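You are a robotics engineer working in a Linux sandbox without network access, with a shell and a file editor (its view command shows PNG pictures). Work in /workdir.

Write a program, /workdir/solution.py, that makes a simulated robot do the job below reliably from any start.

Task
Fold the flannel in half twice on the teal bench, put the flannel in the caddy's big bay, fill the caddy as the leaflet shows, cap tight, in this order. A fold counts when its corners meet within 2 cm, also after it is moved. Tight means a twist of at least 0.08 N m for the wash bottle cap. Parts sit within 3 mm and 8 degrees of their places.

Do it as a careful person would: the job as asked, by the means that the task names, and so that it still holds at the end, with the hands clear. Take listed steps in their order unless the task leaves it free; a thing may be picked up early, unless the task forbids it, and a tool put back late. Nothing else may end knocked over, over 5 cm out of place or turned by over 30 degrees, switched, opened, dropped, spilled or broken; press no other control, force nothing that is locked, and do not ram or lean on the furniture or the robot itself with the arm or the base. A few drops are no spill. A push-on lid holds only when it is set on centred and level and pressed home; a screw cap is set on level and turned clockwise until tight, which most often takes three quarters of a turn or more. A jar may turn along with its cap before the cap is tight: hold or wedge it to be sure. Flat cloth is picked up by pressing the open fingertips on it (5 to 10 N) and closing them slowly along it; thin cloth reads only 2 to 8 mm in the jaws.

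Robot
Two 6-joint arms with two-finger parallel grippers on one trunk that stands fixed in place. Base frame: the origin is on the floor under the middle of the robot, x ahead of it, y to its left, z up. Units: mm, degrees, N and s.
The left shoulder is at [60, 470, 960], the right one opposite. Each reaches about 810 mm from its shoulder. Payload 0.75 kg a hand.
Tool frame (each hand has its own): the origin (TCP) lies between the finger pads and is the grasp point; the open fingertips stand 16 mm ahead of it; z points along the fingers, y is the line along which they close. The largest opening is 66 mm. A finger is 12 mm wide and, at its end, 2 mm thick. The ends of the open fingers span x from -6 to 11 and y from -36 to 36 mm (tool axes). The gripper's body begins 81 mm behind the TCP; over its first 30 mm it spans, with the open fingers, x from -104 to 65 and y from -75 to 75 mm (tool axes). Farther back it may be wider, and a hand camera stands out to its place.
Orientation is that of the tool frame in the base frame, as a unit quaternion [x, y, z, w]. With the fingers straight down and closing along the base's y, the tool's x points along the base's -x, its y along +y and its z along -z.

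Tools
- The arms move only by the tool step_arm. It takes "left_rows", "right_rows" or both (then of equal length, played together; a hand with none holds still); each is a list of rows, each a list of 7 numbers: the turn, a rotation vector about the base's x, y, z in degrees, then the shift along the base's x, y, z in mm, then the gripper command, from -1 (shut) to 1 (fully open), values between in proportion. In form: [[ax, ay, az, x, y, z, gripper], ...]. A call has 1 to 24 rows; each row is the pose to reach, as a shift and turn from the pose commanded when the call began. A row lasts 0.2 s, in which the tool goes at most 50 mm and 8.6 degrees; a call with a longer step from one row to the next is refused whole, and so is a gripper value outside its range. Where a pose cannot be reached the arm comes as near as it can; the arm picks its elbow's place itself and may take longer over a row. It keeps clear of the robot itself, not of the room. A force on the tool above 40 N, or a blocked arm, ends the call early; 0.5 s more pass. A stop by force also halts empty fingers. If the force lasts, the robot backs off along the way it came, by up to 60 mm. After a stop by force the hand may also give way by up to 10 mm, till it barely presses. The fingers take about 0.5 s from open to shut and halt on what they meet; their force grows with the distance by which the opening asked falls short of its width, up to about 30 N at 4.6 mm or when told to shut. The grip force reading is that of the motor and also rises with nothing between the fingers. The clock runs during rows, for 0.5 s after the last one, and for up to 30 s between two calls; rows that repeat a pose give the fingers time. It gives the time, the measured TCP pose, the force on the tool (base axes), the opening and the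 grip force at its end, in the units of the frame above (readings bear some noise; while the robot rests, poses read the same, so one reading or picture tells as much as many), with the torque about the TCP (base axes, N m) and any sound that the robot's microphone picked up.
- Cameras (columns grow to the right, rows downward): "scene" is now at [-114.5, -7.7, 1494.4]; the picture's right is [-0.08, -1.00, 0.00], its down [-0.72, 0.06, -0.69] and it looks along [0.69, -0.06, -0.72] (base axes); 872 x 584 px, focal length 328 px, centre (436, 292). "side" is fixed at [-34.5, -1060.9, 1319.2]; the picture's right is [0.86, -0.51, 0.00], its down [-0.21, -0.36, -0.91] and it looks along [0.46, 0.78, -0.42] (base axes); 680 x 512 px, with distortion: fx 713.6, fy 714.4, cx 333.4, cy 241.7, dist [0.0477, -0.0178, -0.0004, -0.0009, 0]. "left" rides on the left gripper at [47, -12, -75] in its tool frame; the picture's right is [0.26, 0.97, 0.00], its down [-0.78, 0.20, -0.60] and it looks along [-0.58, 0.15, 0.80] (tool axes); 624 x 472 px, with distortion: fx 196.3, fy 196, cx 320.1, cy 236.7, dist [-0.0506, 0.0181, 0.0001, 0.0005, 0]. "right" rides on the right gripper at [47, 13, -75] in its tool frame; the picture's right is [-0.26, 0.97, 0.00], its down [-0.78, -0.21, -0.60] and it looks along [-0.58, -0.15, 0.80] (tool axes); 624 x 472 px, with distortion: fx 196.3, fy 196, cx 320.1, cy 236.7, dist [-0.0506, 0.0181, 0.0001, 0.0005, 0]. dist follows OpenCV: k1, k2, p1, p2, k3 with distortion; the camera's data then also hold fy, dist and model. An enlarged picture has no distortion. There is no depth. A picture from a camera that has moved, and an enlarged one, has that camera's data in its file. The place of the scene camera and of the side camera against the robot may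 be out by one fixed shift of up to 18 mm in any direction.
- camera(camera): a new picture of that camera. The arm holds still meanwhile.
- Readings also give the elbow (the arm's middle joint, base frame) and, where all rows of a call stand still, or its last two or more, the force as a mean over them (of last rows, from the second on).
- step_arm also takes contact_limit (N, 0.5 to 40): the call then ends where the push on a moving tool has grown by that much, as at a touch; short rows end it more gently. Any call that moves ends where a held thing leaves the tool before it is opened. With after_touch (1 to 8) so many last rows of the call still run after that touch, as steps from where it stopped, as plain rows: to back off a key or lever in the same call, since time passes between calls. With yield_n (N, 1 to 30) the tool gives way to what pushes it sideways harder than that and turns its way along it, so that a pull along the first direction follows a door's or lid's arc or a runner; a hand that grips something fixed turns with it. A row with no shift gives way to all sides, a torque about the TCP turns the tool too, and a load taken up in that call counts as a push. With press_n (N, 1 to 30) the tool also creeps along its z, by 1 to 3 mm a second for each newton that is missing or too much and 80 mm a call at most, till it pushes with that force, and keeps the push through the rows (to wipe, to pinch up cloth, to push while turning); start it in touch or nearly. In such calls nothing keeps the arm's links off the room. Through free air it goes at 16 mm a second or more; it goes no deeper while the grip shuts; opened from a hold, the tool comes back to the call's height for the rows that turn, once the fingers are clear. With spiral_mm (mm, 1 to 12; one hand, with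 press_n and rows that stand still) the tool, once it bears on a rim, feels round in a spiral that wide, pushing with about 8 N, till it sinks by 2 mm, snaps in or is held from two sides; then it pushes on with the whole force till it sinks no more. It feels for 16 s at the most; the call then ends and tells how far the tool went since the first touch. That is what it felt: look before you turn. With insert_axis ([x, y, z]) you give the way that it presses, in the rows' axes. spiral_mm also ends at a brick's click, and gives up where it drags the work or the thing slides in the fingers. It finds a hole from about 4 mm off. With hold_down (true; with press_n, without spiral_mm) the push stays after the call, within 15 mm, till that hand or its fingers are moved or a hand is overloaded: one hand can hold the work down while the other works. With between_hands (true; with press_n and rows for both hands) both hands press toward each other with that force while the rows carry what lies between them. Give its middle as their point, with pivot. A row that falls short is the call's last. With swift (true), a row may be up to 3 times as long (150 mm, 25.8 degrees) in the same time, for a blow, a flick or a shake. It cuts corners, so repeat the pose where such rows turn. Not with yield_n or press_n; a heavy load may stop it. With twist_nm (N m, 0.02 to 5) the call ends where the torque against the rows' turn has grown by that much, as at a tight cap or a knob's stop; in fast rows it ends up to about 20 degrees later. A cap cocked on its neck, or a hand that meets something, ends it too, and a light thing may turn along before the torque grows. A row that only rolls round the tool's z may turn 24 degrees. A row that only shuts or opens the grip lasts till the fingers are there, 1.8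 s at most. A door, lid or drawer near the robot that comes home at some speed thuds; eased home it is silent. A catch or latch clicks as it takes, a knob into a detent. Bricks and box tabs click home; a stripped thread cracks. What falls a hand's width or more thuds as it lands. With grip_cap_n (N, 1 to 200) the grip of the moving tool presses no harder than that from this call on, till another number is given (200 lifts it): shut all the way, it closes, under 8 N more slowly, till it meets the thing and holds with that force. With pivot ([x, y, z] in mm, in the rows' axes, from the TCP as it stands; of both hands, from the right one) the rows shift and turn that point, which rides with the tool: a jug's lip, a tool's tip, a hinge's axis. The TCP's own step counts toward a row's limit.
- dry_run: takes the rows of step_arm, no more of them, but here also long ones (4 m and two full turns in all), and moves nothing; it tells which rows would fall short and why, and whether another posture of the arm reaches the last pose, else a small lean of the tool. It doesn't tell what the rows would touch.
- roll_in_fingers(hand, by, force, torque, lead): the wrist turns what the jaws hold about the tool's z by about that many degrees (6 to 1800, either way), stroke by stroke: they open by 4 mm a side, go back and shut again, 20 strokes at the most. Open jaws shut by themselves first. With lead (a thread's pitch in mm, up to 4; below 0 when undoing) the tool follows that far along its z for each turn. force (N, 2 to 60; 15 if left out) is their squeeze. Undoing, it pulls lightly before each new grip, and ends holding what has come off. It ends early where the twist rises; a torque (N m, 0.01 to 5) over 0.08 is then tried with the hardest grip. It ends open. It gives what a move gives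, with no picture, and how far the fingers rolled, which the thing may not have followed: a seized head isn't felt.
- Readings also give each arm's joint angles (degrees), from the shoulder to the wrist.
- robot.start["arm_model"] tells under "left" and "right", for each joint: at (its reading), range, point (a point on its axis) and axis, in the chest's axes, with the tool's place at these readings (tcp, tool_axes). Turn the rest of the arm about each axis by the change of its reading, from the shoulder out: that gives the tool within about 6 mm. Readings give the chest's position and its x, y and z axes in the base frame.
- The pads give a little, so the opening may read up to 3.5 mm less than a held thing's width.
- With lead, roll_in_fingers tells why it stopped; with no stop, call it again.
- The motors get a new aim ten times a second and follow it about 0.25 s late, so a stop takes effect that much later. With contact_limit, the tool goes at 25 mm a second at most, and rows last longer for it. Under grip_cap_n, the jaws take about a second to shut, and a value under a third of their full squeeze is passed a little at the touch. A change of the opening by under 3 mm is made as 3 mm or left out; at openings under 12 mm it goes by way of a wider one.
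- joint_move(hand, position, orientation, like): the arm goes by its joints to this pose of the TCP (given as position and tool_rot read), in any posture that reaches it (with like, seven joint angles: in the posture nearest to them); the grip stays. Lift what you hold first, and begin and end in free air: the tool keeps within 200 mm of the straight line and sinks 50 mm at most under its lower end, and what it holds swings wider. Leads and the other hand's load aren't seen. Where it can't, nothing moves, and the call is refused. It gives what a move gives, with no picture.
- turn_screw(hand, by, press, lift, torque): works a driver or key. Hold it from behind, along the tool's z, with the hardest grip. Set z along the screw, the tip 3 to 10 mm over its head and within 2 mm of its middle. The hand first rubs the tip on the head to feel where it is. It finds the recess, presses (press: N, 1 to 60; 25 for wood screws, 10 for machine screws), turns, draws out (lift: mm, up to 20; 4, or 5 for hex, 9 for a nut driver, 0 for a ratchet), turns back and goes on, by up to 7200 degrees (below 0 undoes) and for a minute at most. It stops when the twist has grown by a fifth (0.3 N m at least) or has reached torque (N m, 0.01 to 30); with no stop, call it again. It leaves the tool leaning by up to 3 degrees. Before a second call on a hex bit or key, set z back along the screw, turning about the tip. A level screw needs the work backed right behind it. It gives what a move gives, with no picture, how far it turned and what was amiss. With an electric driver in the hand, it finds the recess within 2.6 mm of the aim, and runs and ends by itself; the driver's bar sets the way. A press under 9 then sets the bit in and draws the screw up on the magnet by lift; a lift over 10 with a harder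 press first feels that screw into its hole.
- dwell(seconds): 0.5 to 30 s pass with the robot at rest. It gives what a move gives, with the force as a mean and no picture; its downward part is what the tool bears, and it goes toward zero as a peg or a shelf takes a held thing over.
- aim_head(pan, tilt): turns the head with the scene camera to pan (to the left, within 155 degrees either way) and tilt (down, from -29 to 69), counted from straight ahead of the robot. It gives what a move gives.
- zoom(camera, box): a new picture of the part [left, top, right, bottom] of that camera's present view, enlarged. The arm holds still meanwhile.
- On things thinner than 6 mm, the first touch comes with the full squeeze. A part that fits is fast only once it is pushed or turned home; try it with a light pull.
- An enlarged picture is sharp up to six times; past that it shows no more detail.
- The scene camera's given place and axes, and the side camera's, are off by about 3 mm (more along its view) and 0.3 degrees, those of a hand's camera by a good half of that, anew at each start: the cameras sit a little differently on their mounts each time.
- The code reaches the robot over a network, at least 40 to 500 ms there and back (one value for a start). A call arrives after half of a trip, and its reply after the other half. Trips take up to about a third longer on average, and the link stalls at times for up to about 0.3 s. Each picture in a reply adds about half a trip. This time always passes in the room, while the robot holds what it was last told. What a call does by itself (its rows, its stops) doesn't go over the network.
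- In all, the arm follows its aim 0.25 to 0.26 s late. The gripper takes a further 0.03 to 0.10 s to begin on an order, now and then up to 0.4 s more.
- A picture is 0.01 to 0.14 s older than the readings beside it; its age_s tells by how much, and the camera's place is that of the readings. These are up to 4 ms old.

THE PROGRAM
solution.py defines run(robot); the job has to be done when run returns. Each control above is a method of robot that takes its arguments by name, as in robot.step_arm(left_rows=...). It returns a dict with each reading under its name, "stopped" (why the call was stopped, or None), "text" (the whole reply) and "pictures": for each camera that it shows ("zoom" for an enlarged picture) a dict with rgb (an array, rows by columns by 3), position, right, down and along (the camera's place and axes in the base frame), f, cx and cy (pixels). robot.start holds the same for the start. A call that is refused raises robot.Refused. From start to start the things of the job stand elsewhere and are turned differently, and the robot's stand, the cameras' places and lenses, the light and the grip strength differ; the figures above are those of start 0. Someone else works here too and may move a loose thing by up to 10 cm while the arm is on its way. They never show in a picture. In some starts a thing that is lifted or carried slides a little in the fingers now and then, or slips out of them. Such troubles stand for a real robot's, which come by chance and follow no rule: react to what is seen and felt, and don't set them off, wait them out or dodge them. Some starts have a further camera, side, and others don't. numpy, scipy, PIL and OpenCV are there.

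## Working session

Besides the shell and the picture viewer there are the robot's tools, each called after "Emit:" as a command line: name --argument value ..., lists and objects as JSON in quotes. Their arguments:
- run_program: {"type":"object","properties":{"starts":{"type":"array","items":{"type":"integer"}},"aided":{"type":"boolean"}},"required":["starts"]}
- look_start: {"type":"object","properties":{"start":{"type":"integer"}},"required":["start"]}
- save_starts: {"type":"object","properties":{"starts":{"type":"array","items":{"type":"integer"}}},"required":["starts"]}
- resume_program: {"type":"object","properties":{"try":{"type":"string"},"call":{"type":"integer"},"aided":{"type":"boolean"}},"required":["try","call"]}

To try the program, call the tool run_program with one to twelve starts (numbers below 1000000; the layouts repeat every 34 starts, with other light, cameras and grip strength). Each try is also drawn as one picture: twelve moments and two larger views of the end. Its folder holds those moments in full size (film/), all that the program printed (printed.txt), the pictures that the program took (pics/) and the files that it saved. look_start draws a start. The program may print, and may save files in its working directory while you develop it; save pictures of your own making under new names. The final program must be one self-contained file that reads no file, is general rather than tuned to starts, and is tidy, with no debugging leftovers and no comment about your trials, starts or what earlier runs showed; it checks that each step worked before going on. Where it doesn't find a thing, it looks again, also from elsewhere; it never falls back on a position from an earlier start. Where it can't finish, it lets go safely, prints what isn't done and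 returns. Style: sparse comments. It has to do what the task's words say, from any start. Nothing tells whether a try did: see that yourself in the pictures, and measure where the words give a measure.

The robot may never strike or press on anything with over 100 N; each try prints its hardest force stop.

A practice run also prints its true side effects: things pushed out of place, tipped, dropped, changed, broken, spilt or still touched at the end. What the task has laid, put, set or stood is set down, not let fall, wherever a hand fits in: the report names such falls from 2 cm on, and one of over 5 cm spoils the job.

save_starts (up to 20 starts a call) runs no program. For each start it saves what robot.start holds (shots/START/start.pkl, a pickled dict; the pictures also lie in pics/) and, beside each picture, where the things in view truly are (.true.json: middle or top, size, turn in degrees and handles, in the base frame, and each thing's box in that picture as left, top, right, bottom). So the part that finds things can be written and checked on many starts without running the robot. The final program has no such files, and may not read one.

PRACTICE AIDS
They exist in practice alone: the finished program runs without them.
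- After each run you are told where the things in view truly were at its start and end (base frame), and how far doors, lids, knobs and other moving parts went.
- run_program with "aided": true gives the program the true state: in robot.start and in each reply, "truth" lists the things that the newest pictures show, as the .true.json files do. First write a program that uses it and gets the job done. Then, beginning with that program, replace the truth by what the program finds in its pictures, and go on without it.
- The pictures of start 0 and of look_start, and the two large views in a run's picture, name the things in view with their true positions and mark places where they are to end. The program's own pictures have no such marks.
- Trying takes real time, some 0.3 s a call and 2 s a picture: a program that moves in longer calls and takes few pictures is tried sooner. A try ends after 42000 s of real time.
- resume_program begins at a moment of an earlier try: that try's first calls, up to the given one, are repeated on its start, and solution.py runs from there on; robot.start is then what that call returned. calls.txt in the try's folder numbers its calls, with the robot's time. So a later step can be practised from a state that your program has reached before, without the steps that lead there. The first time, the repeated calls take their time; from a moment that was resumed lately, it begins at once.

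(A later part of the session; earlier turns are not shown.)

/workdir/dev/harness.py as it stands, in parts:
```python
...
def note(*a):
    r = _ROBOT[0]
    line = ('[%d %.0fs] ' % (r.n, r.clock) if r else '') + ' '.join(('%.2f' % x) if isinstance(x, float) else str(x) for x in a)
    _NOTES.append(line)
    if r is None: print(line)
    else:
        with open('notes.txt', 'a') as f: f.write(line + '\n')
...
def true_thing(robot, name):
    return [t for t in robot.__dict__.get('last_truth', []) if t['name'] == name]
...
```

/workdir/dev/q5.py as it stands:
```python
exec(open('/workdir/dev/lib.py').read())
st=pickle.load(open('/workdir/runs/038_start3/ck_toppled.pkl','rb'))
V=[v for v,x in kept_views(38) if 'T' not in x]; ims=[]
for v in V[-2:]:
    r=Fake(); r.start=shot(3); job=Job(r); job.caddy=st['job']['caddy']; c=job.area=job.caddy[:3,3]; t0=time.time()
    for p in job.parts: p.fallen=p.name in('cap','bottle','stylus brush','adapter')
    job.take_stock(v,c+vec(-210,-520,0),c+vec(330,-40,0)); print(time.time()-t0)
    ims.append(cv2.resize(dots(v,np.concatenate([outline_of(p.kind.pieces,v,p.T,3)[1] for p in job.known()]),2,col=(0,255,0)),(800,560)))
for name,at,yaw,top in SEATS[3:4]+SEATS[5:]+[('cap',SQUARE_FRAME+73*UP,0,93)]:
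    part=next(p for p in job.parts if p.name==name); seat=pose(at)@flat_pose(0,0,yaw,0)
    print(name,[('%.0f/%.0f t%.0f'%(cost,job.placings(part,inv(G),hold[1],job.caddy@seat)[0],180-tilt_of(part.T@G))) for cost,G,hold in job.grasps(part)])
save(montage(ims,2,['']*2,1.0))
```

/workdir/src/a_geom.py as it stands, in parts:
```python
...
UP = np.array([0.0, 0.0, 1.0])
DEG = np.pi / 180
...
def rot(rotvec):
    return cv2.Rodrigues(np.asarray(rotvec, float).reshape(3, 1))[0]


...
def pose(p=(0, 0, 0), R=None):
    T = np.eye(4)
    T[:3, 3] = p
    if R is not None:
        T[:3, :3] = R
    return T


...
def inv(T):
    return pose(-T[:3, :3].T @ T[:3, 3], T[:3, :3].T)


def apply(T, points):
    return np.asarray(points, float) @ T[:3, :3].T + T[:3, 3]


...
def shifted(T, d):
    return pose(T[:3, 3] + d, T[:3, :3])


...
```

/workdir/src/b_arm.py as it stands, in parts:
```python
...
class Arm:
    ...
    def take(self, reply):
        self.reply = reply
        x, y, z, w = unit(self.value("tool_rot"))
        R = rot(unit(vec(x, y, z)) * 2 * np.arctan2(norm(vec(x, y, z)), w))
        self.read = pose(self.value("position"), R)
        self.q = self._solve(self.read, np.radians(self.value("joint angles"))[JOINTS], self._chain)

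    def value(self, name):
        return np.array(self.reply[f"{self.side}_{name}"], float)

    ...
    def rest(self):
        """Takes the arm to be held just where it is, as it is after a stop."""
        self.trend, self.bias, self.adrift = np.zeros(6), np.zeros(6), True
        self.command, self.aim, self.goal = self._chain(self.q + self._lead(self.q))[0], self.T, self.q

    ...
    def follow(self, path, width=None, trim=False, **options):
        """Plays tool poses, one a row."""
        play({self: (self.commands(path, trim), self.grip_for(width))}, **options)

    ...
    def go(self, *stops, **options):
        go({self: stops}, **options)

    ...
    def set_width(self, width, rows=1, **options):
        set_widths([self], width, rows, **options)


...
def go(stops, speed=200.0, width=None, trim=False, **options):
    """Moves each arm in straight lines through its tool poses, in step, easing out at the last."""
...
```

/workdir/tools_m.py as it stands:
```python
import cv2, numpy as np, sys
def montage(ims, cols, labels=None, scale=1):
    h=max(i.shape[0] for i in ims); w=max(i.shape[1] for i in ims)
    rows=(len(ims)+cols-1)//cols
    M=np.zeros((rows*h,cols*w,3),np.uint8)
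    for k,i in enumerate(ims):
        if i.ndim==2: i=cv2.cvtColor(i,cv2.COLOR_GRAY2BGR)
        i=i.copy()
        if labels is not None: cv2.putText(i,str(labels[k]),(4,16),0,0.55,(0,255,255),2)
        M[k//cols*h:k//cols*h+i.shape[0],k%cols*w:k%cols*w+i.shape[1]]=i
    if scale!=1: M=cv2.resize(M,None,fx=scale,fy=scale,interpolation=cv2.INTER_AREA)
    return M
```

```bash
cd /workdir && cat src/d_shapes.py && cat dev/harness.py build.py && cat exp/q5.py
```

```text
# ---------------------------------------------------------------- the parts: shapes (z from the foot) and colours

def lathe(*profile):
    return np.concatenate([ring(radius, z, 48) for radius, z in profile])


def block(a, b, low, high, rounding):
    ball = np.concatenate([ring(np.cos(t), np.sin(t), 16) for t in np.linspace(-np.pi / 2, np.pi / 2, 7)])
    middle, half = vec(0, 0, (low + high) / 2), vec(a, b, (high - low) / 2) - rounding
    signs = box_corners((-1, -1, -1), (1, 1, 1))
    return np.concatenate([middle + half * s + rounding * ball[(ball * s >= -1e-9).all(1)] for s in signs])


class Kind:
    """pieces: convex, top first. skin: those that bear its colour. colour: the bounds of its hue, strength and
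    brightness (see tones). turn: after how many degrees it looks the same, 0 if round. label: a gap in the colour."""

    def __init__(self, pieces, skin, colour, turn=0, label=0):
        self.pieces, self.skin, self.colour = pieces, np.concatenate(pieces[skin]), colour
        self.turn, self.label = turn, label
        self.points = np.concatenate(pieces)
        self.half, self.height = self.points[:, :2].max(0), self.points[:, 2].max()
        self.box = box_corners(np.r_[-self.half, 0], np.r_[self.half, self.height])
        self.middle = UP * (self.skin[:, 2].min() + self.skin[:, 2].max()) / 2
        self.on_side = pose(UP * self.half[1], rot((0, np.pi / 2, 0))) @ pose(-self.middle)

    def either_way(self, T):
        """T, and for a part that lies on its side also T turned end for end."""
        return [T, T @ pose(2 * self.middle, np.diag([1, -1, -1]))] if lies(T) else [T]


def lies(T):
    return T[2, 2] < 0.7


def as_level_as(T, guess):
    return nudged(guess, gap(T, guess) * vec(1, 1, 1, 0, 0, 1))


def standing_doubt(kind, T, shift, rise, turn):
    """The root of the covariance of a part's pose that rests on something level."""
    turn = turn if kind.turn or lies(T) else 0.01
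    return lever(-T[:3, :3] @ kind.middle) @ np.diag(vec(shift, shift, rise, 0.3 * DEG, 0.3 * DEG, turn * DEG))


KINDS = {
    "bottle": Kind([lathe((5.5, 80), (8, 77), (8, 65)), block(18, 18, 0, 65, 3.8)],
                   slice(1, 2), ((70, 145), (0.2, 2), (-2, 1)), 90, 40),
    "velvet brush": Kind([block(50, 17, 7, 36, 4.8), block(48.5, 15.5, 0, 7.5, 1)],
                         slice(0, 2), ((-36, 14), (0.28, 1.05), (-2, 0.15)), 180),
    "weight": Kind([lathe((13, 36), (14, 35)), lathe((14, 35), (14, 22)), lathe((23.3, 22), (24, 21.3)),
                    lathe((24, 21.3), (24, 0.7), (23.3, 0))], slice(0, 4), ((-105, -48), (0.4, 4), (-2, 1))),
    "stylus brush": Kind([lathe((6.8, 40), (12.3, 35.7), (12.3, 19.8)), lathe((4.65, 19.8), (4.65, 3), (2.8, 0))],
                         slice(0, 1), ((-13, 16), (0.68, 4), (-2, 1))),
    "stand": Kind([lathe((5.7, 17)), lathe((20, 17)), lathe((20, 17), (20, 0))],
                  slice(1, 3), ((-50, -24), (0.32, 1.1), (-1.5, 1)), label=14),
    "adapter": Kind([lathe((4.05, 17.7)), lathe((18.5, 18), (19, 17.5)), lathe((19, 17.5), (19, 0))],
                    slice(1, 2), ((-40, 40), (0.14, 0.4), (-0.35, 2))),
    "cap": Kind([lathe((12.1, 18), (13.6, 15.3), (13.6, 0))], slice(0, 1), ((-40, 40), (0.13, 0.4), (-0.4, 2))),
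}


def tones(view):
    """Each pixel against the teal bench: the direction and the size of its change in log(R/G) and log(B/G),
    and its change in log(G)."""
    if not hasattr(view, "tones"):
        level = np.log(cv2.GaussianBlur(view.rgb.astype(np.float32), (0, 0), 0.7) + 12)
        t = np.dstack([level[..., 0] - level[..., 1], level[..., 2] - level[..., 1], level[..., 1]])
        some, teal = t[::4, ::4].reshape(-1, 3), vec(-0.22, -0.07, 4.9)
        bench = some[(np.abs(some - teal) < (0.15, 0.12, 0.5)).all(1)]
        t -= (np.median(bench, 0) if len(bench) > len(some) / 12 else teal).astype(np.float32)
        view.tones = np.degrees(np.arctan2(t[..., 1], t[..., 0])), np.hypot(t[..., 0], t[..., 1]), t[..., 2]
    return view.tones


def coloured(view, colour):
    like = (~view.hidden).astype(np.float32)
    for value, (low, high), edge in zip(tones(view), colour, (6, 0.06, 0.2)):
        like *= np.clip(np.minimum(value - low, high - value) / edge + 0.5, 0, 1)
    return like


def closed(mask, radius):
    pad = int(radius) + 2
    grown = cv2.distanceTransform(np.pad(~mask, pad, constant_values=True).astype(np.uint8), cv2.DIST_L2, 5) <= radius
    return cv2.distanceTransform(grown.astype(np.uint8), cv2.DIST_L2, 5)[pad:-pad, pad:-pad] > radius


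def likeness(view, kind, near):
    like = coloured(view, kind.colour)
    if kind.label:
        like = np.maximum(like, closed(cv2.blur(like, (3, 3)) > 0.5, kind.label / 2 * view.scale(near)) & ~view.hidden)
    return like


def outline_of(pieces, view, T, step=4.0):
    """Points on the outlines of convex pieces, each of which hides those after it, with outward normals."""
    found, covered = [], np.zeros(view.hidden.shape, np.uint8)
    for piece in pieces:
        pixels = np.clip(view.project(apply(T, piece)), -3000, 3000)
        hull = cv2.convexHull(pixels.astype(np.float32), returnPoints=False).ravel()
        loop = np.r_[hull, hull[0]]
        sides = np.diff(pixels[loop], axis=0)
        run = np.r_[0, np.cumsum(np.linalg.norm(sides, axis=1) + 1e-9)]
        count = int(np.clip(run[-1] / step, 16, 400))
        at = np.arange(0.5, count) * run[-1] / count
        local = np.stack([np.interp(at, run, piece[loop, k]) for k in range(3)], 1)
        side = unit(sides[np.searchsorted(run, at) - 1])
        spots = view.project(apply(T, local))
        keep = view.sees(spots) & (view.pick(covered, spots) == 0)
        found.append((local[keep], spots[keep], np.c_[side[:, 1], -side[:, 0]][keep]))
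        polygon = pixels[hull].round().astype(np.int32)
        cv2.fillConvexPoly(covered, polygon, 1)
        cv2.polylines(covered, [polygon], True, 1, 3)
    return [np.concatenate(column) for column in zip(*found)]


def seek(view, kind, like, T, root):
    """Draws poses about T (root: the root of their covariance) until the outline parts the kind's colour from
    the rest. Returns how well it does so, from 0 to 1, and the pose."""
    rng, scale, score = np.random.default_rng(0), view.scale(T[:3, 3]), 0.0
    for shrink, band in ((1, 4.5), (0.5, 3.2), (0.25, 2.2), (0.1, 1.8)):
        local, _, normals = outline_of([kind.skin], view, T, 3 * scale)
        if len(local) < 8:
            return 0.0, T
        draws = rng.normal(size=(500, root.shape[1])) @ root.T * shrink
        draws[0] = 0
        arm = local @ T[:3, :3].T
        swing = np.cross(draws[:, None, 3:], arm)
        pixels = view.project(T[:3, 3] + arm + draws[:, None, :3] + swing + np.cross(draws[:, None, 3:], swing) / 2)
        steps = [normals * max(band * scale, 1.2) * share for share in (0.4, 1)]
        scores = sum((view.pick(like, pixels - d) - view.pick(like, pixels + d)) * view.sees(pixels + d, 0)
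                     for d in steps).mean(1) / 2
        score, T = float(scores.max()), nudged(T, draws[scores.argmax()])
    inner = view.project(apply(T, np.concatenate([local + (local.mean(0) - local) * s for s in (0.2, 0.4, 0.6)])))
    seen = view.sees(inner, 0)
    return score * min(1, 1.25 * view.pick(like, inner[seen]).sum() / max(seen.sum(), 1)), T


def fit_part(view, kind, T, cov, guess=None):
    scale = view.scale(T[:3, 3])
    image = 16 * np.sqrt(cv2.GaussianBlur(view.rgb.astype(np.float32), (0, 0), max(0.6, scale / 5)))

    def edges(view, T):
        return outline_of(kind.pieces, view, T, max(2.0, scale))

    stages = [(edges, image, max(2.0, np.round(2 * reach * scale) / 2), 1.5) for reach in (1.8, 1.2, 0.8, 0.6)]
    return Fit(view, T, cov, stages, guess, near=max(0.8, 0.3 * scale))


def locate(view, kind, guess, root):
    """The best fit of a part about guess (root: the root of its covariance), and how much of its colour is there."""
    like = likeness(view, kind, guess[:3, 3])
    cov = root @ root.T
    fits = [fit_part(view, kind, guess, cov)]
    for width in (0.5, 1.0):
        if max(fit.share for fit in fits) < 0.8:
            fits.append(fit_part(view, kind, seek(view, kind, like, guess, root * width)[1], cov, guess))
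    best = max(fits, key=lambda fit: fit.share + 0.04 * (fit is fits[0]))
    return best, seek(view, kind, like, best.T, np.diag(vec(0.3, 0.3, 0.3, 0, 0, 0)))[0]


def spot_parts(view, kind, low, high, lying=False, most=5):
    """Fits of the parts of this kind that seem to stand (or lie) within these bounds, with their scores."""
    like = likeness(view, kind, np.r_[np.add(low, high)[:2] / 2, BENCH])
    plan, rest = Plan(low, high, 3.0), kind.on_side if lying else np.eye(4)
    flat, valid = plan.warp(view, BENCH + apply(rest, kind.middle)[2], cv2.GaussianBlur(like, (0, 0), 1.0))
    size = np.sqrt(apply(rest, kind.skin)[:, :2].max(0).prod()) / 3
    blob = cv2.GaussianBlur(flat * valid, (0, 0), 0.7 * size) - 0.7 * cv2.GaussianBlur(flat * valid, (0, 0), 2 * size)
    peaks = np.argwhere((blob > 0.08) & (blob >= ndimage.maximum_filter(blob, 9)))
    found = []
    for cell in sorted(peaks, key=lambda cell: -blob[tuple(cell)])[:most]:
        starts = [flat_pose(*plan.world(cell), yaw) @ rest for yaw in range(0, 180 if lying else kind.turn or 1, 30)]
        hits = [seek(view, kind, like, T, standing_doubt(kind, T, 7, 0, 12)) for T in starts]
        for score, T in sorted(hits, key=lambda hit: -hit[0])[:3 if lying else 1]:
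            for T in kind.either_way(T) if score > 0.42 and view.sees(view.project(apply(T, kind.middle)), 0) else []:
                root = standing_doubt(kind, T, 3, 1, 8)
                fit = fit_part(view, kind, T, root @ root.T)
                fit.T = as_level_as(fit.T, T)
                found.append((score, fit))
    return [(score, fit) for score, fit in found if fit.share > 0.38]
# ---- dev harness (never in the final file)
import pickle, time, base64, zlib, traceback
np.set_printoptions(linewidth=200, suppress=True, precision=2)
_NOTES = []
class Logged:
    def __init__(s, robot, first=0):
        s._r = robot; s.n = first; s.start = robot.start; s.Refused = robot.Refused; s.log = [(first, 'start', {}, s._slim(robot.start))]
        s.truth = {}; s._truth(robot.start); s.clock = robot.start.get('clock', 0)
    def _truth(s, r):
        t = r.get('truth')
        if t: s.last_truth = t
    def _slim(s, r):
        r = dict(r); r['pictures'] = {k: {a: b for a, b in p.items() if a != 'rgb'} for k, p in (r.get('pictures') or {}).items()}
        return r
    def __getattr__(s, name):
        f = getattr(s._r, name)
        def call(**kw):
            r = f(**kw); s.n += 1; s.log.append((s.n, name, kw, s._slim(r))); s._truth(r); s.clock = r.get('clock', s.clock)
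            if r.get('stopped'): note('STOP', r['stopped'])
            if 'ound' in r.get('text', '') and r.get('sound'): note('SOUND', r.get('sound'))
            return r
        return call
_ROBOT = [None]
def note(*a):
    r = _ROBOT[0]
    line = ('[%d %.0fs] ' % (r.n, r.clock) if r else '') + ' '.join(('%.2f' % x) if isinstance(x, float) else str(x) for x in a)
    _NOTES.append(line)
    if r is None: print(line)
    else:
        with open('notes.txt', 'a') as f: f.write(line + '\n')
KEPT = ('Part',)
def _plain(o):
    if isinstance(o, View): return ('__view__', {k: v for k, v in o.__dict__.items() if k not in ('rgb', 'hidden')})
    if type(o).__name__ in KEPT: return ('__obj__', type(o).__name__, _plain(o.__dict__))
    if isinstance(o, dict): return {k: _plain(v) for k, v in o.items() if k not in ('robot', 'pictures')}
    if type(o) in (list, tuple): return type(o)(_plain(v) for v in o)
    if type(o).__name__ == 'Arm': return ('__arm__', o.side)
    return o
def checkpoint(job, name):
    if _ROBOT[0] is None: return
    st = dict(call=job.robot.n, job=_plain(job.__dict__), left=_plain(job.left.__dict__), right=_plain(job.right.__dict__))
    pickle.dump(st, open('ck_%s.pkl' % name, 'wb')); note('CHECKPOINT', name)
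def restore(robot, st):
    job = Job.__new__(Job); arms = {side: Arm.__new__(Arm) for side in ('left', 'right')}
    def back(o):
        if type(o) is tuple and len(o) > 1 and isinstance(o[0], str):
            if o[0] == '__arm__': return arms[o[1]]
            if o[0] == '__view__':
                v = View.__new__(View); v.__dict__.update(o[1]); v.hidden = np.zeros(v.size[::-1].astype(int), bool); return v
            if o[0] == '__obj__':
                c = globals()[o[1]]; v = c.__new__(c); v.__dict__.update(back(o[2])); return v
        if isinstance(o, dict): return {k: back(v) for k, v in o.items()}
        if type(o) in (list, tuple): return type(o)(back(v) for v in o)
        return o
    for side, a in arms.items(): a.adrift = False; a.__dict__.update(back(st[side])); a.robot = robot
    job.__dict__.update(back(st['job'])); job.robot = robot
    job.__dict__.setdefault('area', job.caddy[:3, 3].copy())
    for p in job.__dict__.get('parts', []): p.__dict__.setdefault('fallen', False)
    return job
def keep(name, **things):
    pickle.dump(_plain(things), open('%s.pkl' % name, 'wb'))
def keep_view(view, **more):
    if _ROBOT[0] is None: return
    d = dict(view.__dict__); d['hidden'] = zlib.compress(np.packbits(d['hidden']).tobytes()); d['jpg'] = cv2.imencode('.png', d.pop('rgb'))[1]
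    pickle.dump(dict(view=('__view__', d), truth=_ROBOT[0].__dict__.get('last_truth'), **_plain(more)), open('view_%03d.pkl' % _ROBOT[0].n, 'wb'))
def true_thing(robot, name):
    return [t for t in robot.__dict__.get('last_truth', []) if t['name'] == name]
def run(robot):
    st = pickle.loads(zlib.decompress(base64.b64decode(STATE))) if STATE else None
    robot = Logged(robot, st['call'] if st else 0); _ROBOT[0] = robot; t0 = time.time()
    try:
        experiment(restore(robot, st) if st else Job(robot))
    except Exception:
        note(traceback.format_exc()); print(traceback.format_exc()[-150:])
    note('END wall', time.time() - t0, 'cpu', time.process_time())
    pickle.dump(robot.log, open('log.pkl', 'wb'))
#!/usr/bin/env python3
"""build.py final | build.py exp/x.py [checkpoint.pkl]"""
import sys, glob, re, base64, zlib, pickle
parts = [open(f).read().rstrip('\n') for f in sorted(glob.glob('/workdir/src/[a-y]_*.py'))]
if sys.argv[1] == 'final':
    text = '\n\n\n'.join(parts + [open('/workdir/src/z_main.py').read()])
    text = '\n'.join(l for l in text.split('\n') if not l.rstrip().endswith('#dev'))
else:
    state = ''
    if len(sys.argv) > 2:
        raw = open(sys.argv[2], 'rb').read(); state = base64.b64encode(zlib.compress(raw)).decode()
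        print('resume at call', pickle.loads(raw)['call'])
    text = '\n\n\n'.join(parts + [open('/workdir/dev/harness.py').read(), 'STATE = %r' % state, open(sys.argv[1]).read()])
compile(text, 'solution.py', 'exec')
open('/workdir/solution.py', 'w').write(text); print(len(text.split('\n')), 'lines')
def experiment(job):
    job.find_caddy(); job.calibrate(job.right); checkpoint(job, 'cal')
    try:
        job.fill()
    except Trouble as t:
        note('TROUBLE', t); job.right.look(); job.robot.dwell(seconds=2)
        if job.right.width > 5 and job.right.grip < 0: return
    job.park(job.right)
    job.scene(job.caddy[:3, 3] + box_corners((-200, -400, 0), (200, 110, 0)))
```

```bash
cd /workdir && for s in 33 6; do echo == $s; awk '/CHECKPOINT capon/{f=1} f' runs/040_start$s/notes.txt | grep -v settle | cut -c1-260; done
```

```text
== 33
[168 228s] CHECKPOINT capon
[170 230s]   caddy 0.98 224 [-0.04  0.23  0.08 -0.03  0.1   0.01]
[170 230s]   closely cap 1.00 1.00 102 [-0.26  0.09  2.13 -0.01 -0.   -0.  ]
[175 252s]   twist 230 None 26.30 [-0.1  -0.03  0.11] [3.4 7.1 0. ]
[176 253s] CAP 1.81 False None [(2.0, 825.0, [308.0, -84.0, 834.0]), (-91.0, 754.0, [308.0, -84.0, 794.0])]
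[177 253s]   caddy 0.90 138 [-0.58  0.23 -0.14 -0.03  0.05  0.1 ]
[177 253s]   closely cap 0.96 0.83 84 [ 0.11  0.42 -1.21 -0.   -0.02 -0.  ]
[183 275s]   twist 230 None 25.80 [0.18 0.08 0.05] [2.6 4.6 0.1]
[184 276s] CAP -1.23 False None [(135.0, 823.0, [308.0, -84.0, 832.0]), (-91.0, 754.0, [308.0, -84.0, 794.0])]
[185 276s]   caddy 0.94 131 [-0.15 -0.15 -0.2  -0.05  0.05  0.  ]
[185 276s]   closely cap 1.00 0.87 87 [ 0.34  0.55 -2.93 -0.01 -0.01  0.  ]
[191 302s]   twist 230 None 24.90 [0.17 0.13 0.02] [3.4 6.1 0.2]
[192 303s] CAP -2.91 False None [(-90.0, 821.0, [314.0, -80.0, 832.0]), (-90.0, 754.0, [311.0, -82.0, 796.0])]
[193 303s]   caddy 0.88 150 [-0.01 -0.16 -0.36 -0.06  0.04 -0.02]
[193 303s]   closely cap 0.96 0.68 57 [ 6.    3.98 -2.95 -0.02  0.02 -0.  ]
[193 303s] TROUBLE the cap is not screwed tight
[198 311s] END wall 371.25 cpu 24.02
== 6
[169 267s] CHECKPOINT capon
[171 269s]   caddy 0.95 148 [-0.04  0.01 -0.2  -0.02  0.12 -0.03]
[171 269s]   closely cap 1.00 0.93 95 [-0.98 -0.41  1.85 -0.01 -0.    0.  ]
[180 294s]   twist 230 None 25.80 [-0.01  0.14  0.08] [4.3 5.8 0.2]
[181 296s] CAP 1.76 False None [(41.0, 825.0, [358.0, -134.0, 834.0]), (89.0, 754.0, [358.0, -134.0, 794.0])]
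[182 296s]   caddy 0.89 181 [ 0.26  0.46 -0.02  0.01 -0.01  0.04]
[182 296s]   closely cap 0.98 0.78 79 [-0.12  0.53 -1.08 -0.01 -0.01 -0.  ]
[194 326s]   twist 230 None 26.10 [0.06 0.09 0.09] [ 1.5  2.  -2.9]
[195 328s] CAP -1.03 False None [(175.0, 823.0, [358.0, -134.0, 832.0]), (89.0, 754.0, [358.0, -134.0, 794.0])]
[196 328s]   caddy 0.89 186 [-0.03  0.33  0.19  0.06 -0.01 -0.02]
[196 328s]   closely cap 0.96 0.77 77 [ 0.04  0.45 -2.98 -0.01 -0.   -0.  ]
[205 354s]   twist 230 None 26.10 [ 0.13 -0.16  0.11] [ 0.9  0.  -0.1]
[206 355s] CAP -3.08 False None [(-51.0, 821.0, [358.0, -134.0, 830.0]), (90.0, 754.0, [358.0, -134.0, 794.0])]
[207 355s]   caddy 0.88 173 [ 0.24  0.12 -0.17  0.01 -0.03  0.04]
[207 355s]   closely cap 0.99 0.80 78 [-0.38  0.21 -4.87 -0.03 -0.01 -0.  ]
[213 375s] STOP stopped in row 12 (right hand): the torque grew by the amount asked; the commanded pose is now the measured one
[213 375s]   twist 230 48.91 26.10 [ 0.    0.07 -0.14] [-0.1  0.7  0.4]
[215 377s] CAP -4.62 False 48.91 [(-93.0, 820.0, [358.0, -134.0, 829.0]), (91.0, 754.0, [358.0, -134.0, 794.0])]
[216 377s]   caddy 0.78 275 [ 0.19 -1.13  0.07 -0.09 -0.03 -0.07]
[216 377s]   closely cap 0.93 0.87 87 [-0.02 -0.45 -5.11  0.03 -0.   -0.  ]
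[220 387s] STOP stopped in row 9 (right hand): the torque grew by the amount asked; the commanded pose is now the measured one
[220 387s]   twist 40 18.06 25.20 [ 0.04  0.01 -0.04] [ 1.   0.7 -0.6]
[222 390s] CAP -5.23 True 18.06 [(-94.0, 820.0, [358.0, -134.0, 829.0]), (90.0, 754.0, [358.0, -134.0, 794.0])]
[223 390s]   caddy 0.96 216 [-0.56  0.16  0.17 -0.02  0.01  0.02]
[223 390s]   closely cap 0.94 0.90 89 [-0.28 -0.53 -4.8   0.01 -0.02  0.  ]
[228 400s] STOP stopped in row 12 (right hand): the torque grew by the amount asked; the commanded pose is now the measured one
[228 400s]   twist 40 24.17 25.80 [-0.02  0.13 -0.12] [ 0.4 -0.2  0.8]
[230 402s] CAP -5.02 True 24.17 [(-95.0, 820.0, [358.0, -134.0, 829.0]), (89.0, 754.0, [358.0, -134.0, 794.0])]
[231 402s]   caddy 0.95 198 [ 0.17 -0.28  0.1   0.06 -0.02 -0.04]
[231 402s]   closely cap 0.97 0.86 85 [-0.34 -0.07 -4.81 -0.   -0.03 -0.  ]
[235 412s] STOP stopped in row 10 (right hand): the torque grew by the amount asked; the commanded pose is now the measured one
[235 412s]   twist 40 19.73 25.20 [-0.03  0.09 -0.07] [-0.3  0.6 -0.5]
[237 414s] CAP -4.78 True 19.73 [(-94.0, 822.0, [354.0, -129.0, 833.0]), (90.0, 755.0, [356.0, -131.0, 797.0])]
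[238 414s]   caddy 0.96 243 [0.16 0.31 0.16 0.04 0.02 0.05]
[238 414s]   closely cap 0.96 0.66 55 [-3.8   5.09 -2.42 -0.02 -0.02 -0.  ]
[238 414s] TROUBLE the cap is not screwed tight
[243 424s] END wall 503.29 cpu 25.75
```

```bash
cd /workdir && cat show.py dev/lib.py && ls runs/040_start33 runs/040_start33/pics | head -120
```

```text
#!/usr/bin/env python3
"""show.py RUN [cols width first last] : notes + montage of all pictures of a run (wide scene zooms are cropped)"""
import sys,glob,cv2,os,re
from tools_m import montage
a=sys.argv[1].split('_'); d=sorted(glob.glob(f'/workdir/runs/{int(a[0]):03d}_*'+('start'+a[1] if len(a)>1 else '')))[0]
if os.environ.get('Q')!='1': print(re.sub(r'(?m)^\[(\d+) \d+s\] ',r'\1 ',open(d+'/notes.txt').read()))
cols=int(sys.argv[2]) if len(sys.argv)>2 else 4; w=int(sys.argv[3]) if len(sys.argv)>3 else 360
fs=sorted(glob.glob(d+'/pics/*.png'),key=lambda f:int(os.path.basename(f).split('_')[0])); fs=[f for f in fs if not os.path.basename(f).startswith('000')]
if len(sys.argv)>4: fs=[fs[i] for i in eval('list(range(len(fs)))[%s]'%sys.argv[4])] if ':' in sys.argv[4] else [fs[int(i)] for i in sys.argv[4].split(',')]
def rd(f):
    a=cv2.imread(f); c=os.environ.get('CROP')
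    if c and a.shape[1]>800: c=[int(x) for x in c.split(',')]; a=a[c[1]:c[3],c[0]:c[2]]
    return a
ims=[cv2.resize(rd(f),(w,int(w*.72)),interpolation=cv2.INTER_AREA) for f in fs]
if ims: cv2.imwrite('/workdir/tmp/a.png',montage(ims,cols,[os.path.basename(f)[:-4] for f in fs],1.0))
print(len(fs),'pictures')
import sys,glob,os,json,pickle,time
sys.path.insert(0,'/workdir')
from tools_m import montage
for _f in sorted(glob.glob('/workdir/src/[a-y]_*.py')): exec(compile(open(_f).read(),_f,'exec'))
np.set_printoptions(linewidth=200,suppress=True,precision=2)
def load_pic(path):
    d=json.load(open(path[:-4]+'.json')); d['rgb']=np.ascontiguousarray(cv2.imread(path)[...,::-1]); return d
def shot(k): return pickle.load(open(f'/workdir/shots/{k}/start.pkl','rb'))
def truth(k):
    T={}
    for f in glob.glob(f'/workdir/shots/{k}/pics/*.true.json'):
        for th in json.load(open(f))['things']: T[(th['name'],tuple(th.get('centre',th.get('top'))))]=th
    return list(T.values())
def save(im,name='a'): cv2.imwrite(f'/workdir/tmp/{name}.png',im)
def bgr(a): return np.ascontiguousarray(np.clip(a,0,255).astype(np.uint8)[...,::-1])
def dots(view,px,K=2,box=None,im=None,col=(255,255,255)):
    box=np.array(box if box is not None else [0,0,*view.size]).astype(int)
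    if im is None: im=cv2.resize(bgr(view.rgb[box[1]:box[3],box[0]:box[2]]),None,fx=K,fy=K,interpolation=cv2.INTER_CUBIC)
    for u in px: cv2.circle(im,tuple(int(a) for a in (u-box[:2]+.5)*K),1,col,-1)
    return im
def note(*a): print(*a)
def load_log(run):
    d=glob.glob(f'/workdir/runs/{run:03d}_*')[0]
    return d,pickle.load(open(d+'/log.pkl','rb'))
def keep_view(*a,**k): pass
def checkpoint(*a): pass
class Fake:
    pass
def run_dir(run,start=None): return sorted(glob.glob(f'/workdir/runs/{run:03d}_*'+('start%d'%start if start is not None else '')))[0]
def kept_views(run,start=None,calls=None):
    """[(view, extras)] for keep_view() calls of a run"""
    d=run_dir(run,start); pics={}
    for f in glob.glob(d+'/pics/*.png'):
        j=json.load(open(f[:-4]+'.json')); pics[f]=j
    out=[]
    for f in sorted(glob.glob(d+'/view_*.pkl')):
        if calls is not None and int(f[-7:-4]) not in calls: continue
        k=pickle.load(open(f,'rb')); v=View.__new__(View); v.__dict__.update(k.pop('view')[1])
        if 'jpg' in v.__dict__:
            import zlib
            v.rgb=cv2.imdecode(v.__dict__.pop('jpg'),1); v.hidden=np.unpackbits(np.frombuffer(zlib.decompress(v.hidden),np.uint8))[:v.rgb[...,0].size].reshape(v.rgb.shape[:2])>0
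        if 'rgb' not in v.__dict__:
            g=min(pics,key=lambda g:norm(np.array(pics[g]['position'])-v.told[:3,3])+abs(pics[g]['f']-v.f[0])+abs(pics[g]['cx']-.5-v.c[0]))
            v.rgb=np.ascontiguousarray(cv2.imread(g)[...,::-1])
        if 'hidden' not in v.__dict__: v.hidden=np.zeros(v.rgb.shape[:2],bool)
        k['file']=f; out.append((v,k))
    return out
runs/040_start33:
calls.txt
ck_cal.pkl
ck_capon.pkl
ck_part1.pkl
ck_part2.pkl
ck_part3.pkl
ck_part4.pkl
ck_part5.pkl
ck_part6.pkl
film
film.png
log.pkl
notes.txt
pics
printed.txt
solution.py
view_020.pkl
view_022.pkl
view_024.pkl
view_030.pkl
view_040.pkl
view_050.pkl
view_052.pkl
view_054.pkl
view_060.pkl
view_067.pkl
view_069.pkl
view_071.pkl
view_078.pkl
view_085.pkl
view_087.pkl
view_089.pkl
view_095.pkl
view_101.pkl
view_103.pkl
view_105.pkl
view_112.pkl
view_118.pkl
view_120.pkl
view_126.pkl
view_132.pkl
view_134.pkl
view_136.pkl
view_143.pkl
view_150.pkl
view_152.pkl
view_154.pkl
view_160.pkl
view_168.pkl
view_170.pkl
view_177.pkl
view_185.pkl
view_193.pkl

runs/040_start33/pics:
000_left.json
000_left.png
000_right.json
000_right.png
000_scene.json
000_scene.png
000_side.json
000_side.png
007_scene.json
007_scene.png
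008_zoom.json
008_zoom.png
010_right.json
010_right.png
013_right.json
013_right.png
015_right.json
015_right.png
018_right.json
018_right.png
020_right.json
020_right.png
024_zoom.json
024_zoom.png
026_zoom.json
026_zoom.png
029_zoom.json
029_zoom.png
036_zoom.json
036_zoom.png
047_zoom.json
047_zoom.png
059_zoom.json
059_zoom.png
062_zoom.json
062_zoom.png
064_zoom.json
064_zoom.png
072_zoom.json
072_zoom.png
080_zoom.json
080_zoom.png
083_zoom.json
083_zoom.png
085_zoom.json
085_zoom.png
094_zoom.json
094_zoom.png
102_zoom.json
102_zoom.png
104_zoom.json
104_zoom.png
107_zoom.json
107_zoom.png
114_zoom.json
114_zoom.png
120_zoom.json
120_zoom.png
123_zoom.json
123_zoom.png
125_zoom.json
125_zoom.png
133_zoom.json
133_zoom.png
```

```bash
cd /workdir && cat > dev/calls.py <<'EOF'
import sys,pickle,glob,numpy as np
np.set_printoptions(linewidth=200,suppress=True,precision=1)
a=sys.argv[1].split('_'); d=sorted(glob.glob(f'/workdir/runs/{int(a[0]):03d}_*'+('start'+a[1] if len(a)>1 else '')))[0]
lo,hi=int(sys.argv[2]),int(sys.argv[3]); sides=sys.argv[4].split(',') if len(sys.argv)>4 else ['right']
for n,name,kw,r in pickle.load(open(d+'/log.pkl','rb')):
    if lo<=n<=hi:
        s=''
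        for side in sides:
            rows=kw.get(side+'_rows')
            if rows: s+=f' {side[0]}rows{len(rows)} last{np.array(rows[-1])}'
            if side+'_position' in r: s+=f" pos{np.array(r[side+'_position'])} w{r[side+'_width']} gf{r[side+'_grasp_force']} F{np.array(r[side+'_wrist_force'])} j6={r[side+'_joint angles'][-1]}"
        print(n,name,{k:v for k,v in kw.items() if 'rows' not in k and k not in('position','orientation','like','box')},s,r.get('stopped') or '', r.get('sound') or '')
EOF
python3 dev/calls.py 40_33 176 198; python3 dev/calls.py 40_6 228 243; ls runs/040_start33/pics | grep png | tail -8; ls runs/040_start6/pics | grep png | tail -8
```

```text
176 step_arm {}  rrows1 last[0.  0.  0.  0.  0.  0.  0.3] pos[305.8 -82.8 848.7] w42.3 gf0.1 F[ 2.8  4.1 -1.9] j6=112.2  
177 zoom {'camera': 'right'}   
178 step_arm {}  rrows24 last[ -1.1  -9.9 164.9  -5.6   4.5  -8.7   0.3] pos[305.2 -79.6 844.9] w42.3 gf0.1 F[ 3.1  6.1 -0.8] j6=-51.5  
179 step_arm {}  rrows12 last[ 0.1 -4.  61.4 -0.9 -0.7  5.6  0.3] pos[302.8 -81.2 846.5] w42.3 gf0.0 F[ 2.7  3.7 -2.6] j6=-113.2  
180 step_arm {}  rrows1 last[ 0.  0.  0.  0.  0.  0. -0.] pos[303.2 -80.7 846.6] w32.5 gf0.0 F[ 3.3  6.2 -2.2] j6=-113.3  
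181 step_arm {'grip_cap_n': 19}  rrows1 last[ 0.  0.  0.  0.  0.  0. -1.] pos[303.  -81.4 846.7] w25.8 gf19.3 F[2.9 3.  0.6] j6=-113.3  
182 step_arm {'twist_nm': 0.12}  rrows24 last[  -0.     7.1 -116.1    6.9   -0.6   -8.1   -1. ] pos[304.6 -79.  845.9] w25.8 gf18.9 F[-1.3 -3.   1.7] j6=2.1  
183 step_arm {'twist_nm': 0.12}  rrows23 last[   1.     6.1 -110.2   -0.8   -3.1    8.1   -1. ] pos[305.4 -82.3 845.9] w25.8 gf19.7 F[2.6 4.6 0.1] j6=111.9  
184 step_arm {}  rrows1 last[0.  0.  0.  0.  0.  0.  0.3] pos[304.9 -83.2 846.1] w42.0 gf0.1 F[ 2.1  3.3 -2.1] j6=112.0  
185 zoom {'camera': 'right'}   
186 step_arm {}  rrows24 last[ -1.1  -9.9 164.8  -5.3   4.3  -7.4   0.3] pos[305.1 -78.3 844.1] w42.0 gf0.0 F[ 3.3  3.3 -0.6] j6=-51.6  
187 step_arm {}  rrows12 last[ 0.1 -4.  61.4 -0.8 -0.7  5.6  0.3] pos[302.9 -81.4 844.9] w42.0 gf0.0 F[ 3.6  4.  -2.4] j6=-112.8  
188 step_arm {}  rrows1 last[ 0.  0.  0.  0.  0.  0. -0.] pos[303.5 -80.4 845.2] w31.9 gf0.0 F[ 4.3  6.4 -2.1] j6=-113.1  
189 step_arm {'grip_cap_n': 19}  rrows1 last[ 0.  0.  0.  0.  0.  0. -1.] pos[302.8 -81.8 844.5] w24.9 gf19.5 F[ 2.3  3.1 -0.4] j6=-113.3  
190 step_arm {'twist_nm': 0.12}  rrows24 last[  -0.     7.1 -116.1    6.9   -0.6   -8.1   -1. ] pos[304.5 -79.3 843.5] w24.9 gf19.5 F[-3.7 -5.6 -0.5] j6=1.7  
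191 step_arm {'twist_nm': 0.12}  rrows23 last[   1.     6.1 -110.2   -0.8   -3.1    8.1   -1. ] pos[305.7 -81.8 844.4] w24.9 gf18.8 F[3.4 6.1 0.2] j6=112.2  
192 step_arm {}  rrows1 last[0.  0.  0.  0.  0.  0.  0.3] pos[305.3 -82.4 843.4] w42.0 gf0.1 F[ 3.3  6.9 -2.7] j6=112.3  
193 zoom {'camera': 'right'}   
194 camera {'camera': 'right'}   
195 dwell {'seconds': 2}  pos[305.3 -82.8 843.6] w42.0 gf0.0 F[ 3.2  5.4 -2.9] j6=112.3  
196 step_arm {}  rrows5 last[ 0.4 -0.2  1.  -2.8  2.  72.   0.3] pos[305.1 -83.5 912.6] w42.0 gf0.0 F[-0.1 -0.3 -2.9] j6=112.2  
197 step_arm {}  rrows13 last[  -3.4   -4.2   53.6   18.8 -369.3  115.3    0.3] pos[ 327.6 -444.7 1042.8] w42.0 gf0.0 F[5.  2.9 2. ] j6=6.0  
198 zoom {'camera': 'scene'}   
228 step_arm {'twist_nm': 0.12}  rrows16 last[ -0.4   1.  -40.9   4.1  -2.4  -7.3  -1. ] pos[ 359.8 -136.7  840.6] w25.8 gf15.8 F[ 0.4 -0.2  0.8] j6=2.5 stopped in row 12 (right hand): the torque grew by the amount asked; the commanded pose is now the measured one 
229 step_arm {}  rrows1 last[0.  0.  0.  0.  0.  0.  0.3] pos[ 360.1 -137.   840.6] w41.8 gf0.0 F[ 0.2  0.6 -0.1] j6=2.4  
230 joint_move {'hand': 'right'}  pos[ 360.2 -136.7  840.6] w41.8 gf0.0 F[ 0.7  0.7 -0.6] j6=2.4  
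231 zoom {'camera': 'right'}   
232 step_arm {}  rrows9 last[ 0.1 -0.1 24.3 -1.7 -0.2  1.2  0.3] pos[ 359.4 -136.8  839.3] w41.8 gf0.1 F[ 4.9  4.8 -1.7] j6=-21.8  
233 step_arm {}  rrows1 last[ 0.  0.  0.  0.  0.  0. -0.] pos[ 359.3 -136.8  839.4] w31.6 gf0.1 F[ 2.8  3.3 -1.4] j6=-21.8  
234 step_arm {'grip_cap_n': 19}  rrows1 last[ 0.  0.  0.  0.  0.  0. -1.] pos[ 359.2 -136.8  839.4] w26.1 gf17.1 F[4.  3.3 0.1] j6=-21.8  
235 step_arm {'twist_nm': 0.12}  rrows16 last[  0.8   0.1 -40.8   5.2  -0.8   3.1  -1. ] pos[ 360.6 -135.9  842. ] w25.2 gf14.5 F[-0.3  0.6 -0.5] j6=-1.8 stopped in row 10 (right hand): the torque grew by the amount asked; the commanded pose is now the measured one 
236 step_arm {}  rrows1 last[0.  0.  0.  0.  0.  0.  0.3] pos[ 361.  -136.3  842. ] w42.0 gf0.1 F[ 0.5 -0.5  1. ] j6=-1.8  
237 joint_move {'hand': 'right'}  pos[ 361.6 -135.9  841.5] w42.0 gf0.0 F[ 1.8  1.5 -0.8] j6=-1.8  
238 zoom {'camera': 'right'}   
239 camera {'camera': 'right'}   
240 dwell {'seconds': 2}  pos[ 361.6 -136.1  841.4] w42.0 gf0.0 F[ 2.2  2.2 -1.2] j6=-1.9  
241 step_arm {}  rrows5 last[ 0.8 -0.7  0.4 -0.6  1.9 75.9  0.3] pos[ 361.4 -135.9  909.4] w42.0 gf0.1 F[ 0.7  0.1 -2.9] j6=-2.0  
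242 step_arm {}  rrows12 last[  -0.3    2.   -49.2  -34.2 -317.8  117.2    0.3] pos[ 330.4 -446.5 1039.8] w42.0 gf0.1 F[4.7 2.  1.2] j6=3.2  
243 zoom {'camera': 'scene'}   
188_zoom.png
196_zoom.png
198_zoom.png
207_zoom.png
216_zoom.png
226_zoom.png
227_right.png
231_zoom.png
232_zoom.png
244_zoom.png
254_zoom.png
262_zoom.png
270_zoom.png
278_zoom.png
279_right.png
283_zoom.png
```

```bash
cd /workdir && python3 - <<'EOF'
import cv2,glob
from tools_m import montage
fs=['runs/040_start33/pics/%s.png'%n for n in ('216_zoom','226_zoom','227_right','232_zoom')]+sorted(glob.glob('runs/040_start6/pics/*.png'))[-4:]
ims=[cv2.resize(cv2.imread(f),(480,360)) for f in fs]
cv2.imwrite('tmp/a.png',montage(ims,4,[f[9:] for f in fs],1.0))
EOF
ls runs/040_start33/pics | grep png | sort -n | tail -8
```

```text
188_zoom.png
196_zoom.png
198_zoom.png
207_zoom.png
216_zoom.png
226_zoom.png
227_right.png
231_zoom.png[ WARN:0@0.035] global loadsave.cpp:275 findDecoder imread_('runs/040_start33/pics/232_zoom.png'): can't open/read file: check file path/integrity
Traceback (most recent call last):
  File "<stdin>", line 4, in <module>
cv2.error: OpenCV(4.12.0) /io/opencv/modules/imgproc/src/resize.cpp:4208: error: (-215:Assertion failed) !ssize.empty() in function 'resize'
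```

View /workdir/tmp/a.png

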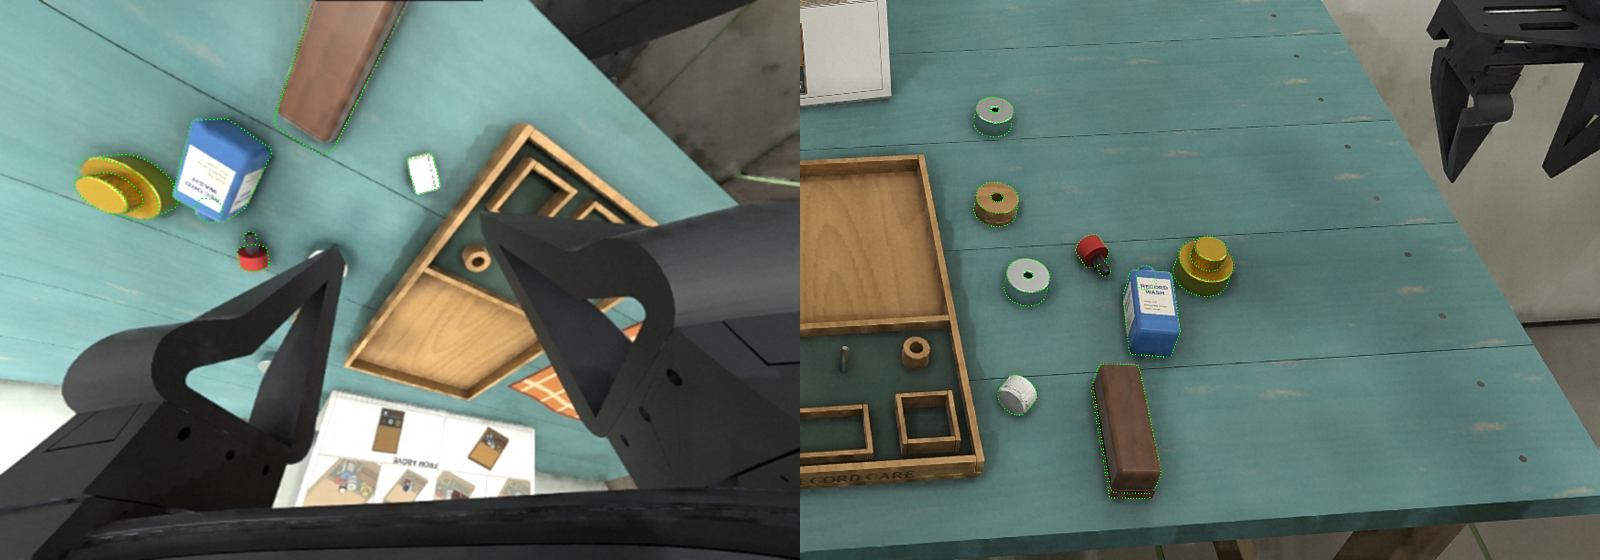

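```bash
cd /workdir && python3 - <<'EOF'
import cv2,glob
from tools_m import montage
fs=['runs/040_start33/pics/%s.png'%n for n in ('216_zoom','226_zoom','227_right','231_zoom')]+sorted(glob.glob('runs/040_start6/pics/*.png'))[-4:]
ims=[cv2.resize(cv2.imread(f),(480,360)) for f in fs]
cv2.imwrite('tmp/a.png',montage(ims,4,[f[9:] for f in fs],1.0))
EOF
```

```text
(no output)
```

View /workdir/tmp/a.png

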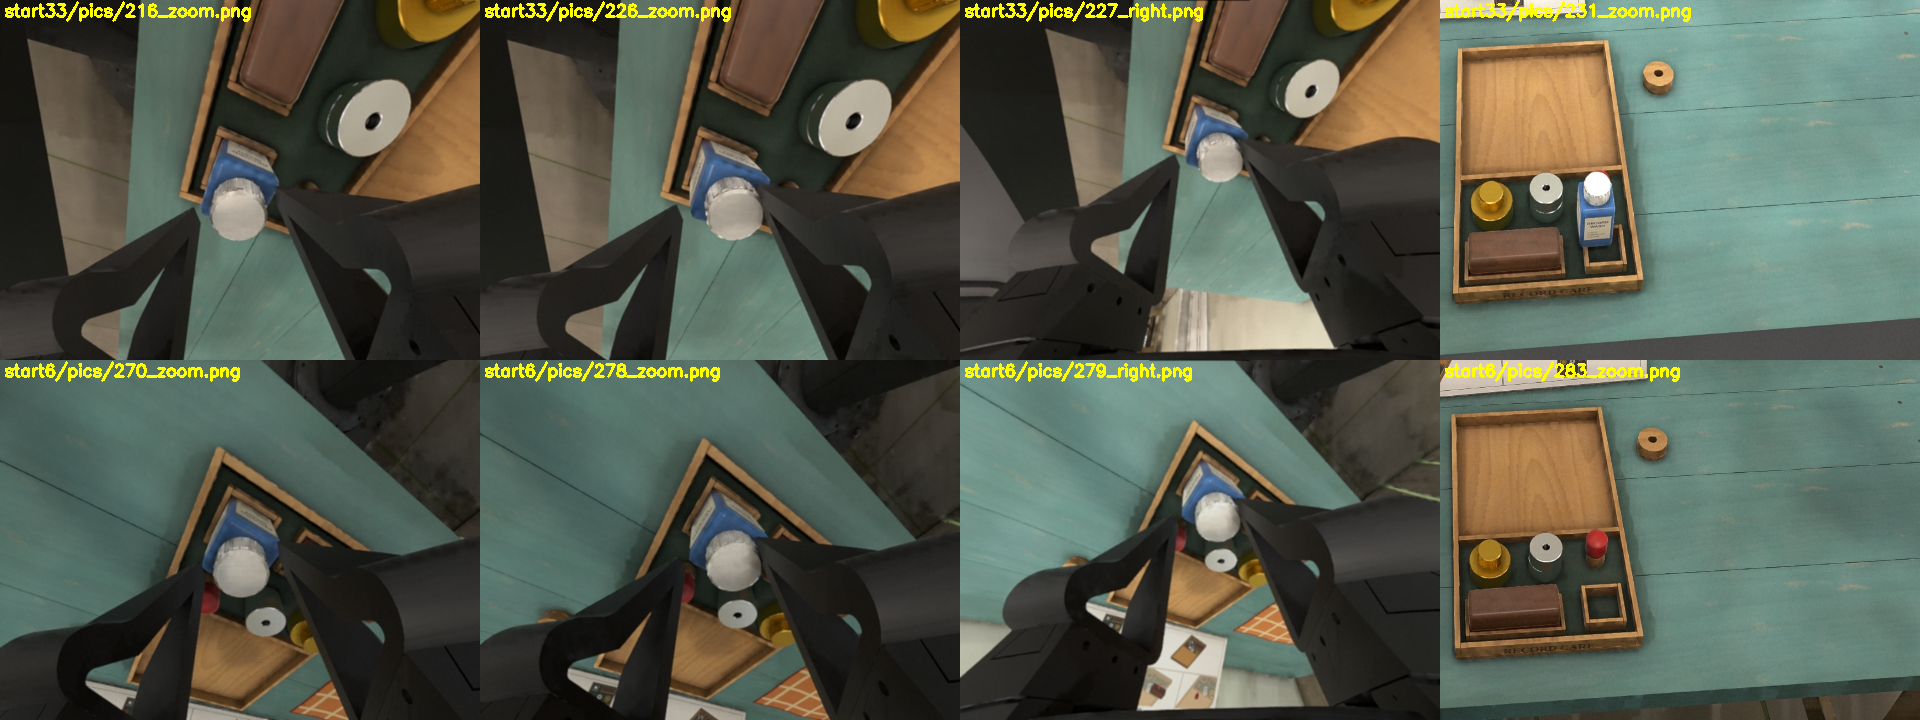

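```bash
cd /workdir && cat > exp/h1.py <<'EOF'
def experiment(job):
    robot, arm = job.robot, job.right
    arm.take(robot.start); arm.rest(); arm.grip = 42/33-1; arm.adrift = False
    def show(tag):
        robot.camera(camera='right')
        c = true_thing(robot, 'wash bottle cap')[0]; b = true_thing(robot, 'record wash bottle')[0]
        note(tag, 'cap', c['centre'], c['yaw'], 'bottle', b['centre'], 'in tool', apply(inv(arm.T), c['centre']), arm.width, arm.value('wrist_force'))
    show('start')
    arm.set_width(30); show('30')
    arm.set_width(0, grip_cap_n=4); show('shut 4N')
    arm.set_width(42, 4, grip_cap_n=200); show('42 slow')
    arm.set_width(30)
    T = arm.aim
    def roll(a): return T @ pose((1.5,0,0)) @ pose(R=rot(UP*a*DEG)) @ pose((-1.5,0,0))
    arm.follow([roll(-a) for a in range(4, 41, 4)]); arm.set_width(42, 2); show('rolled back 40 at 30')
    arm.set_width(30); arm.go(shifted(arm.aim, -3*UP), speed=20); arm.set_width(42, 2); show('down 3')
    arm.set_width(30); arm.go(shifted(arm.aim, -3*UP), speed=20); arm.set_width(42, 2); show('down 6')
    arm.set_width(54, 3); show('54')
EOF
./build.py exp/h1.py runs/040_start33/ck_capon.pkl
```

```text
resume at call 168
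1602 lines
```

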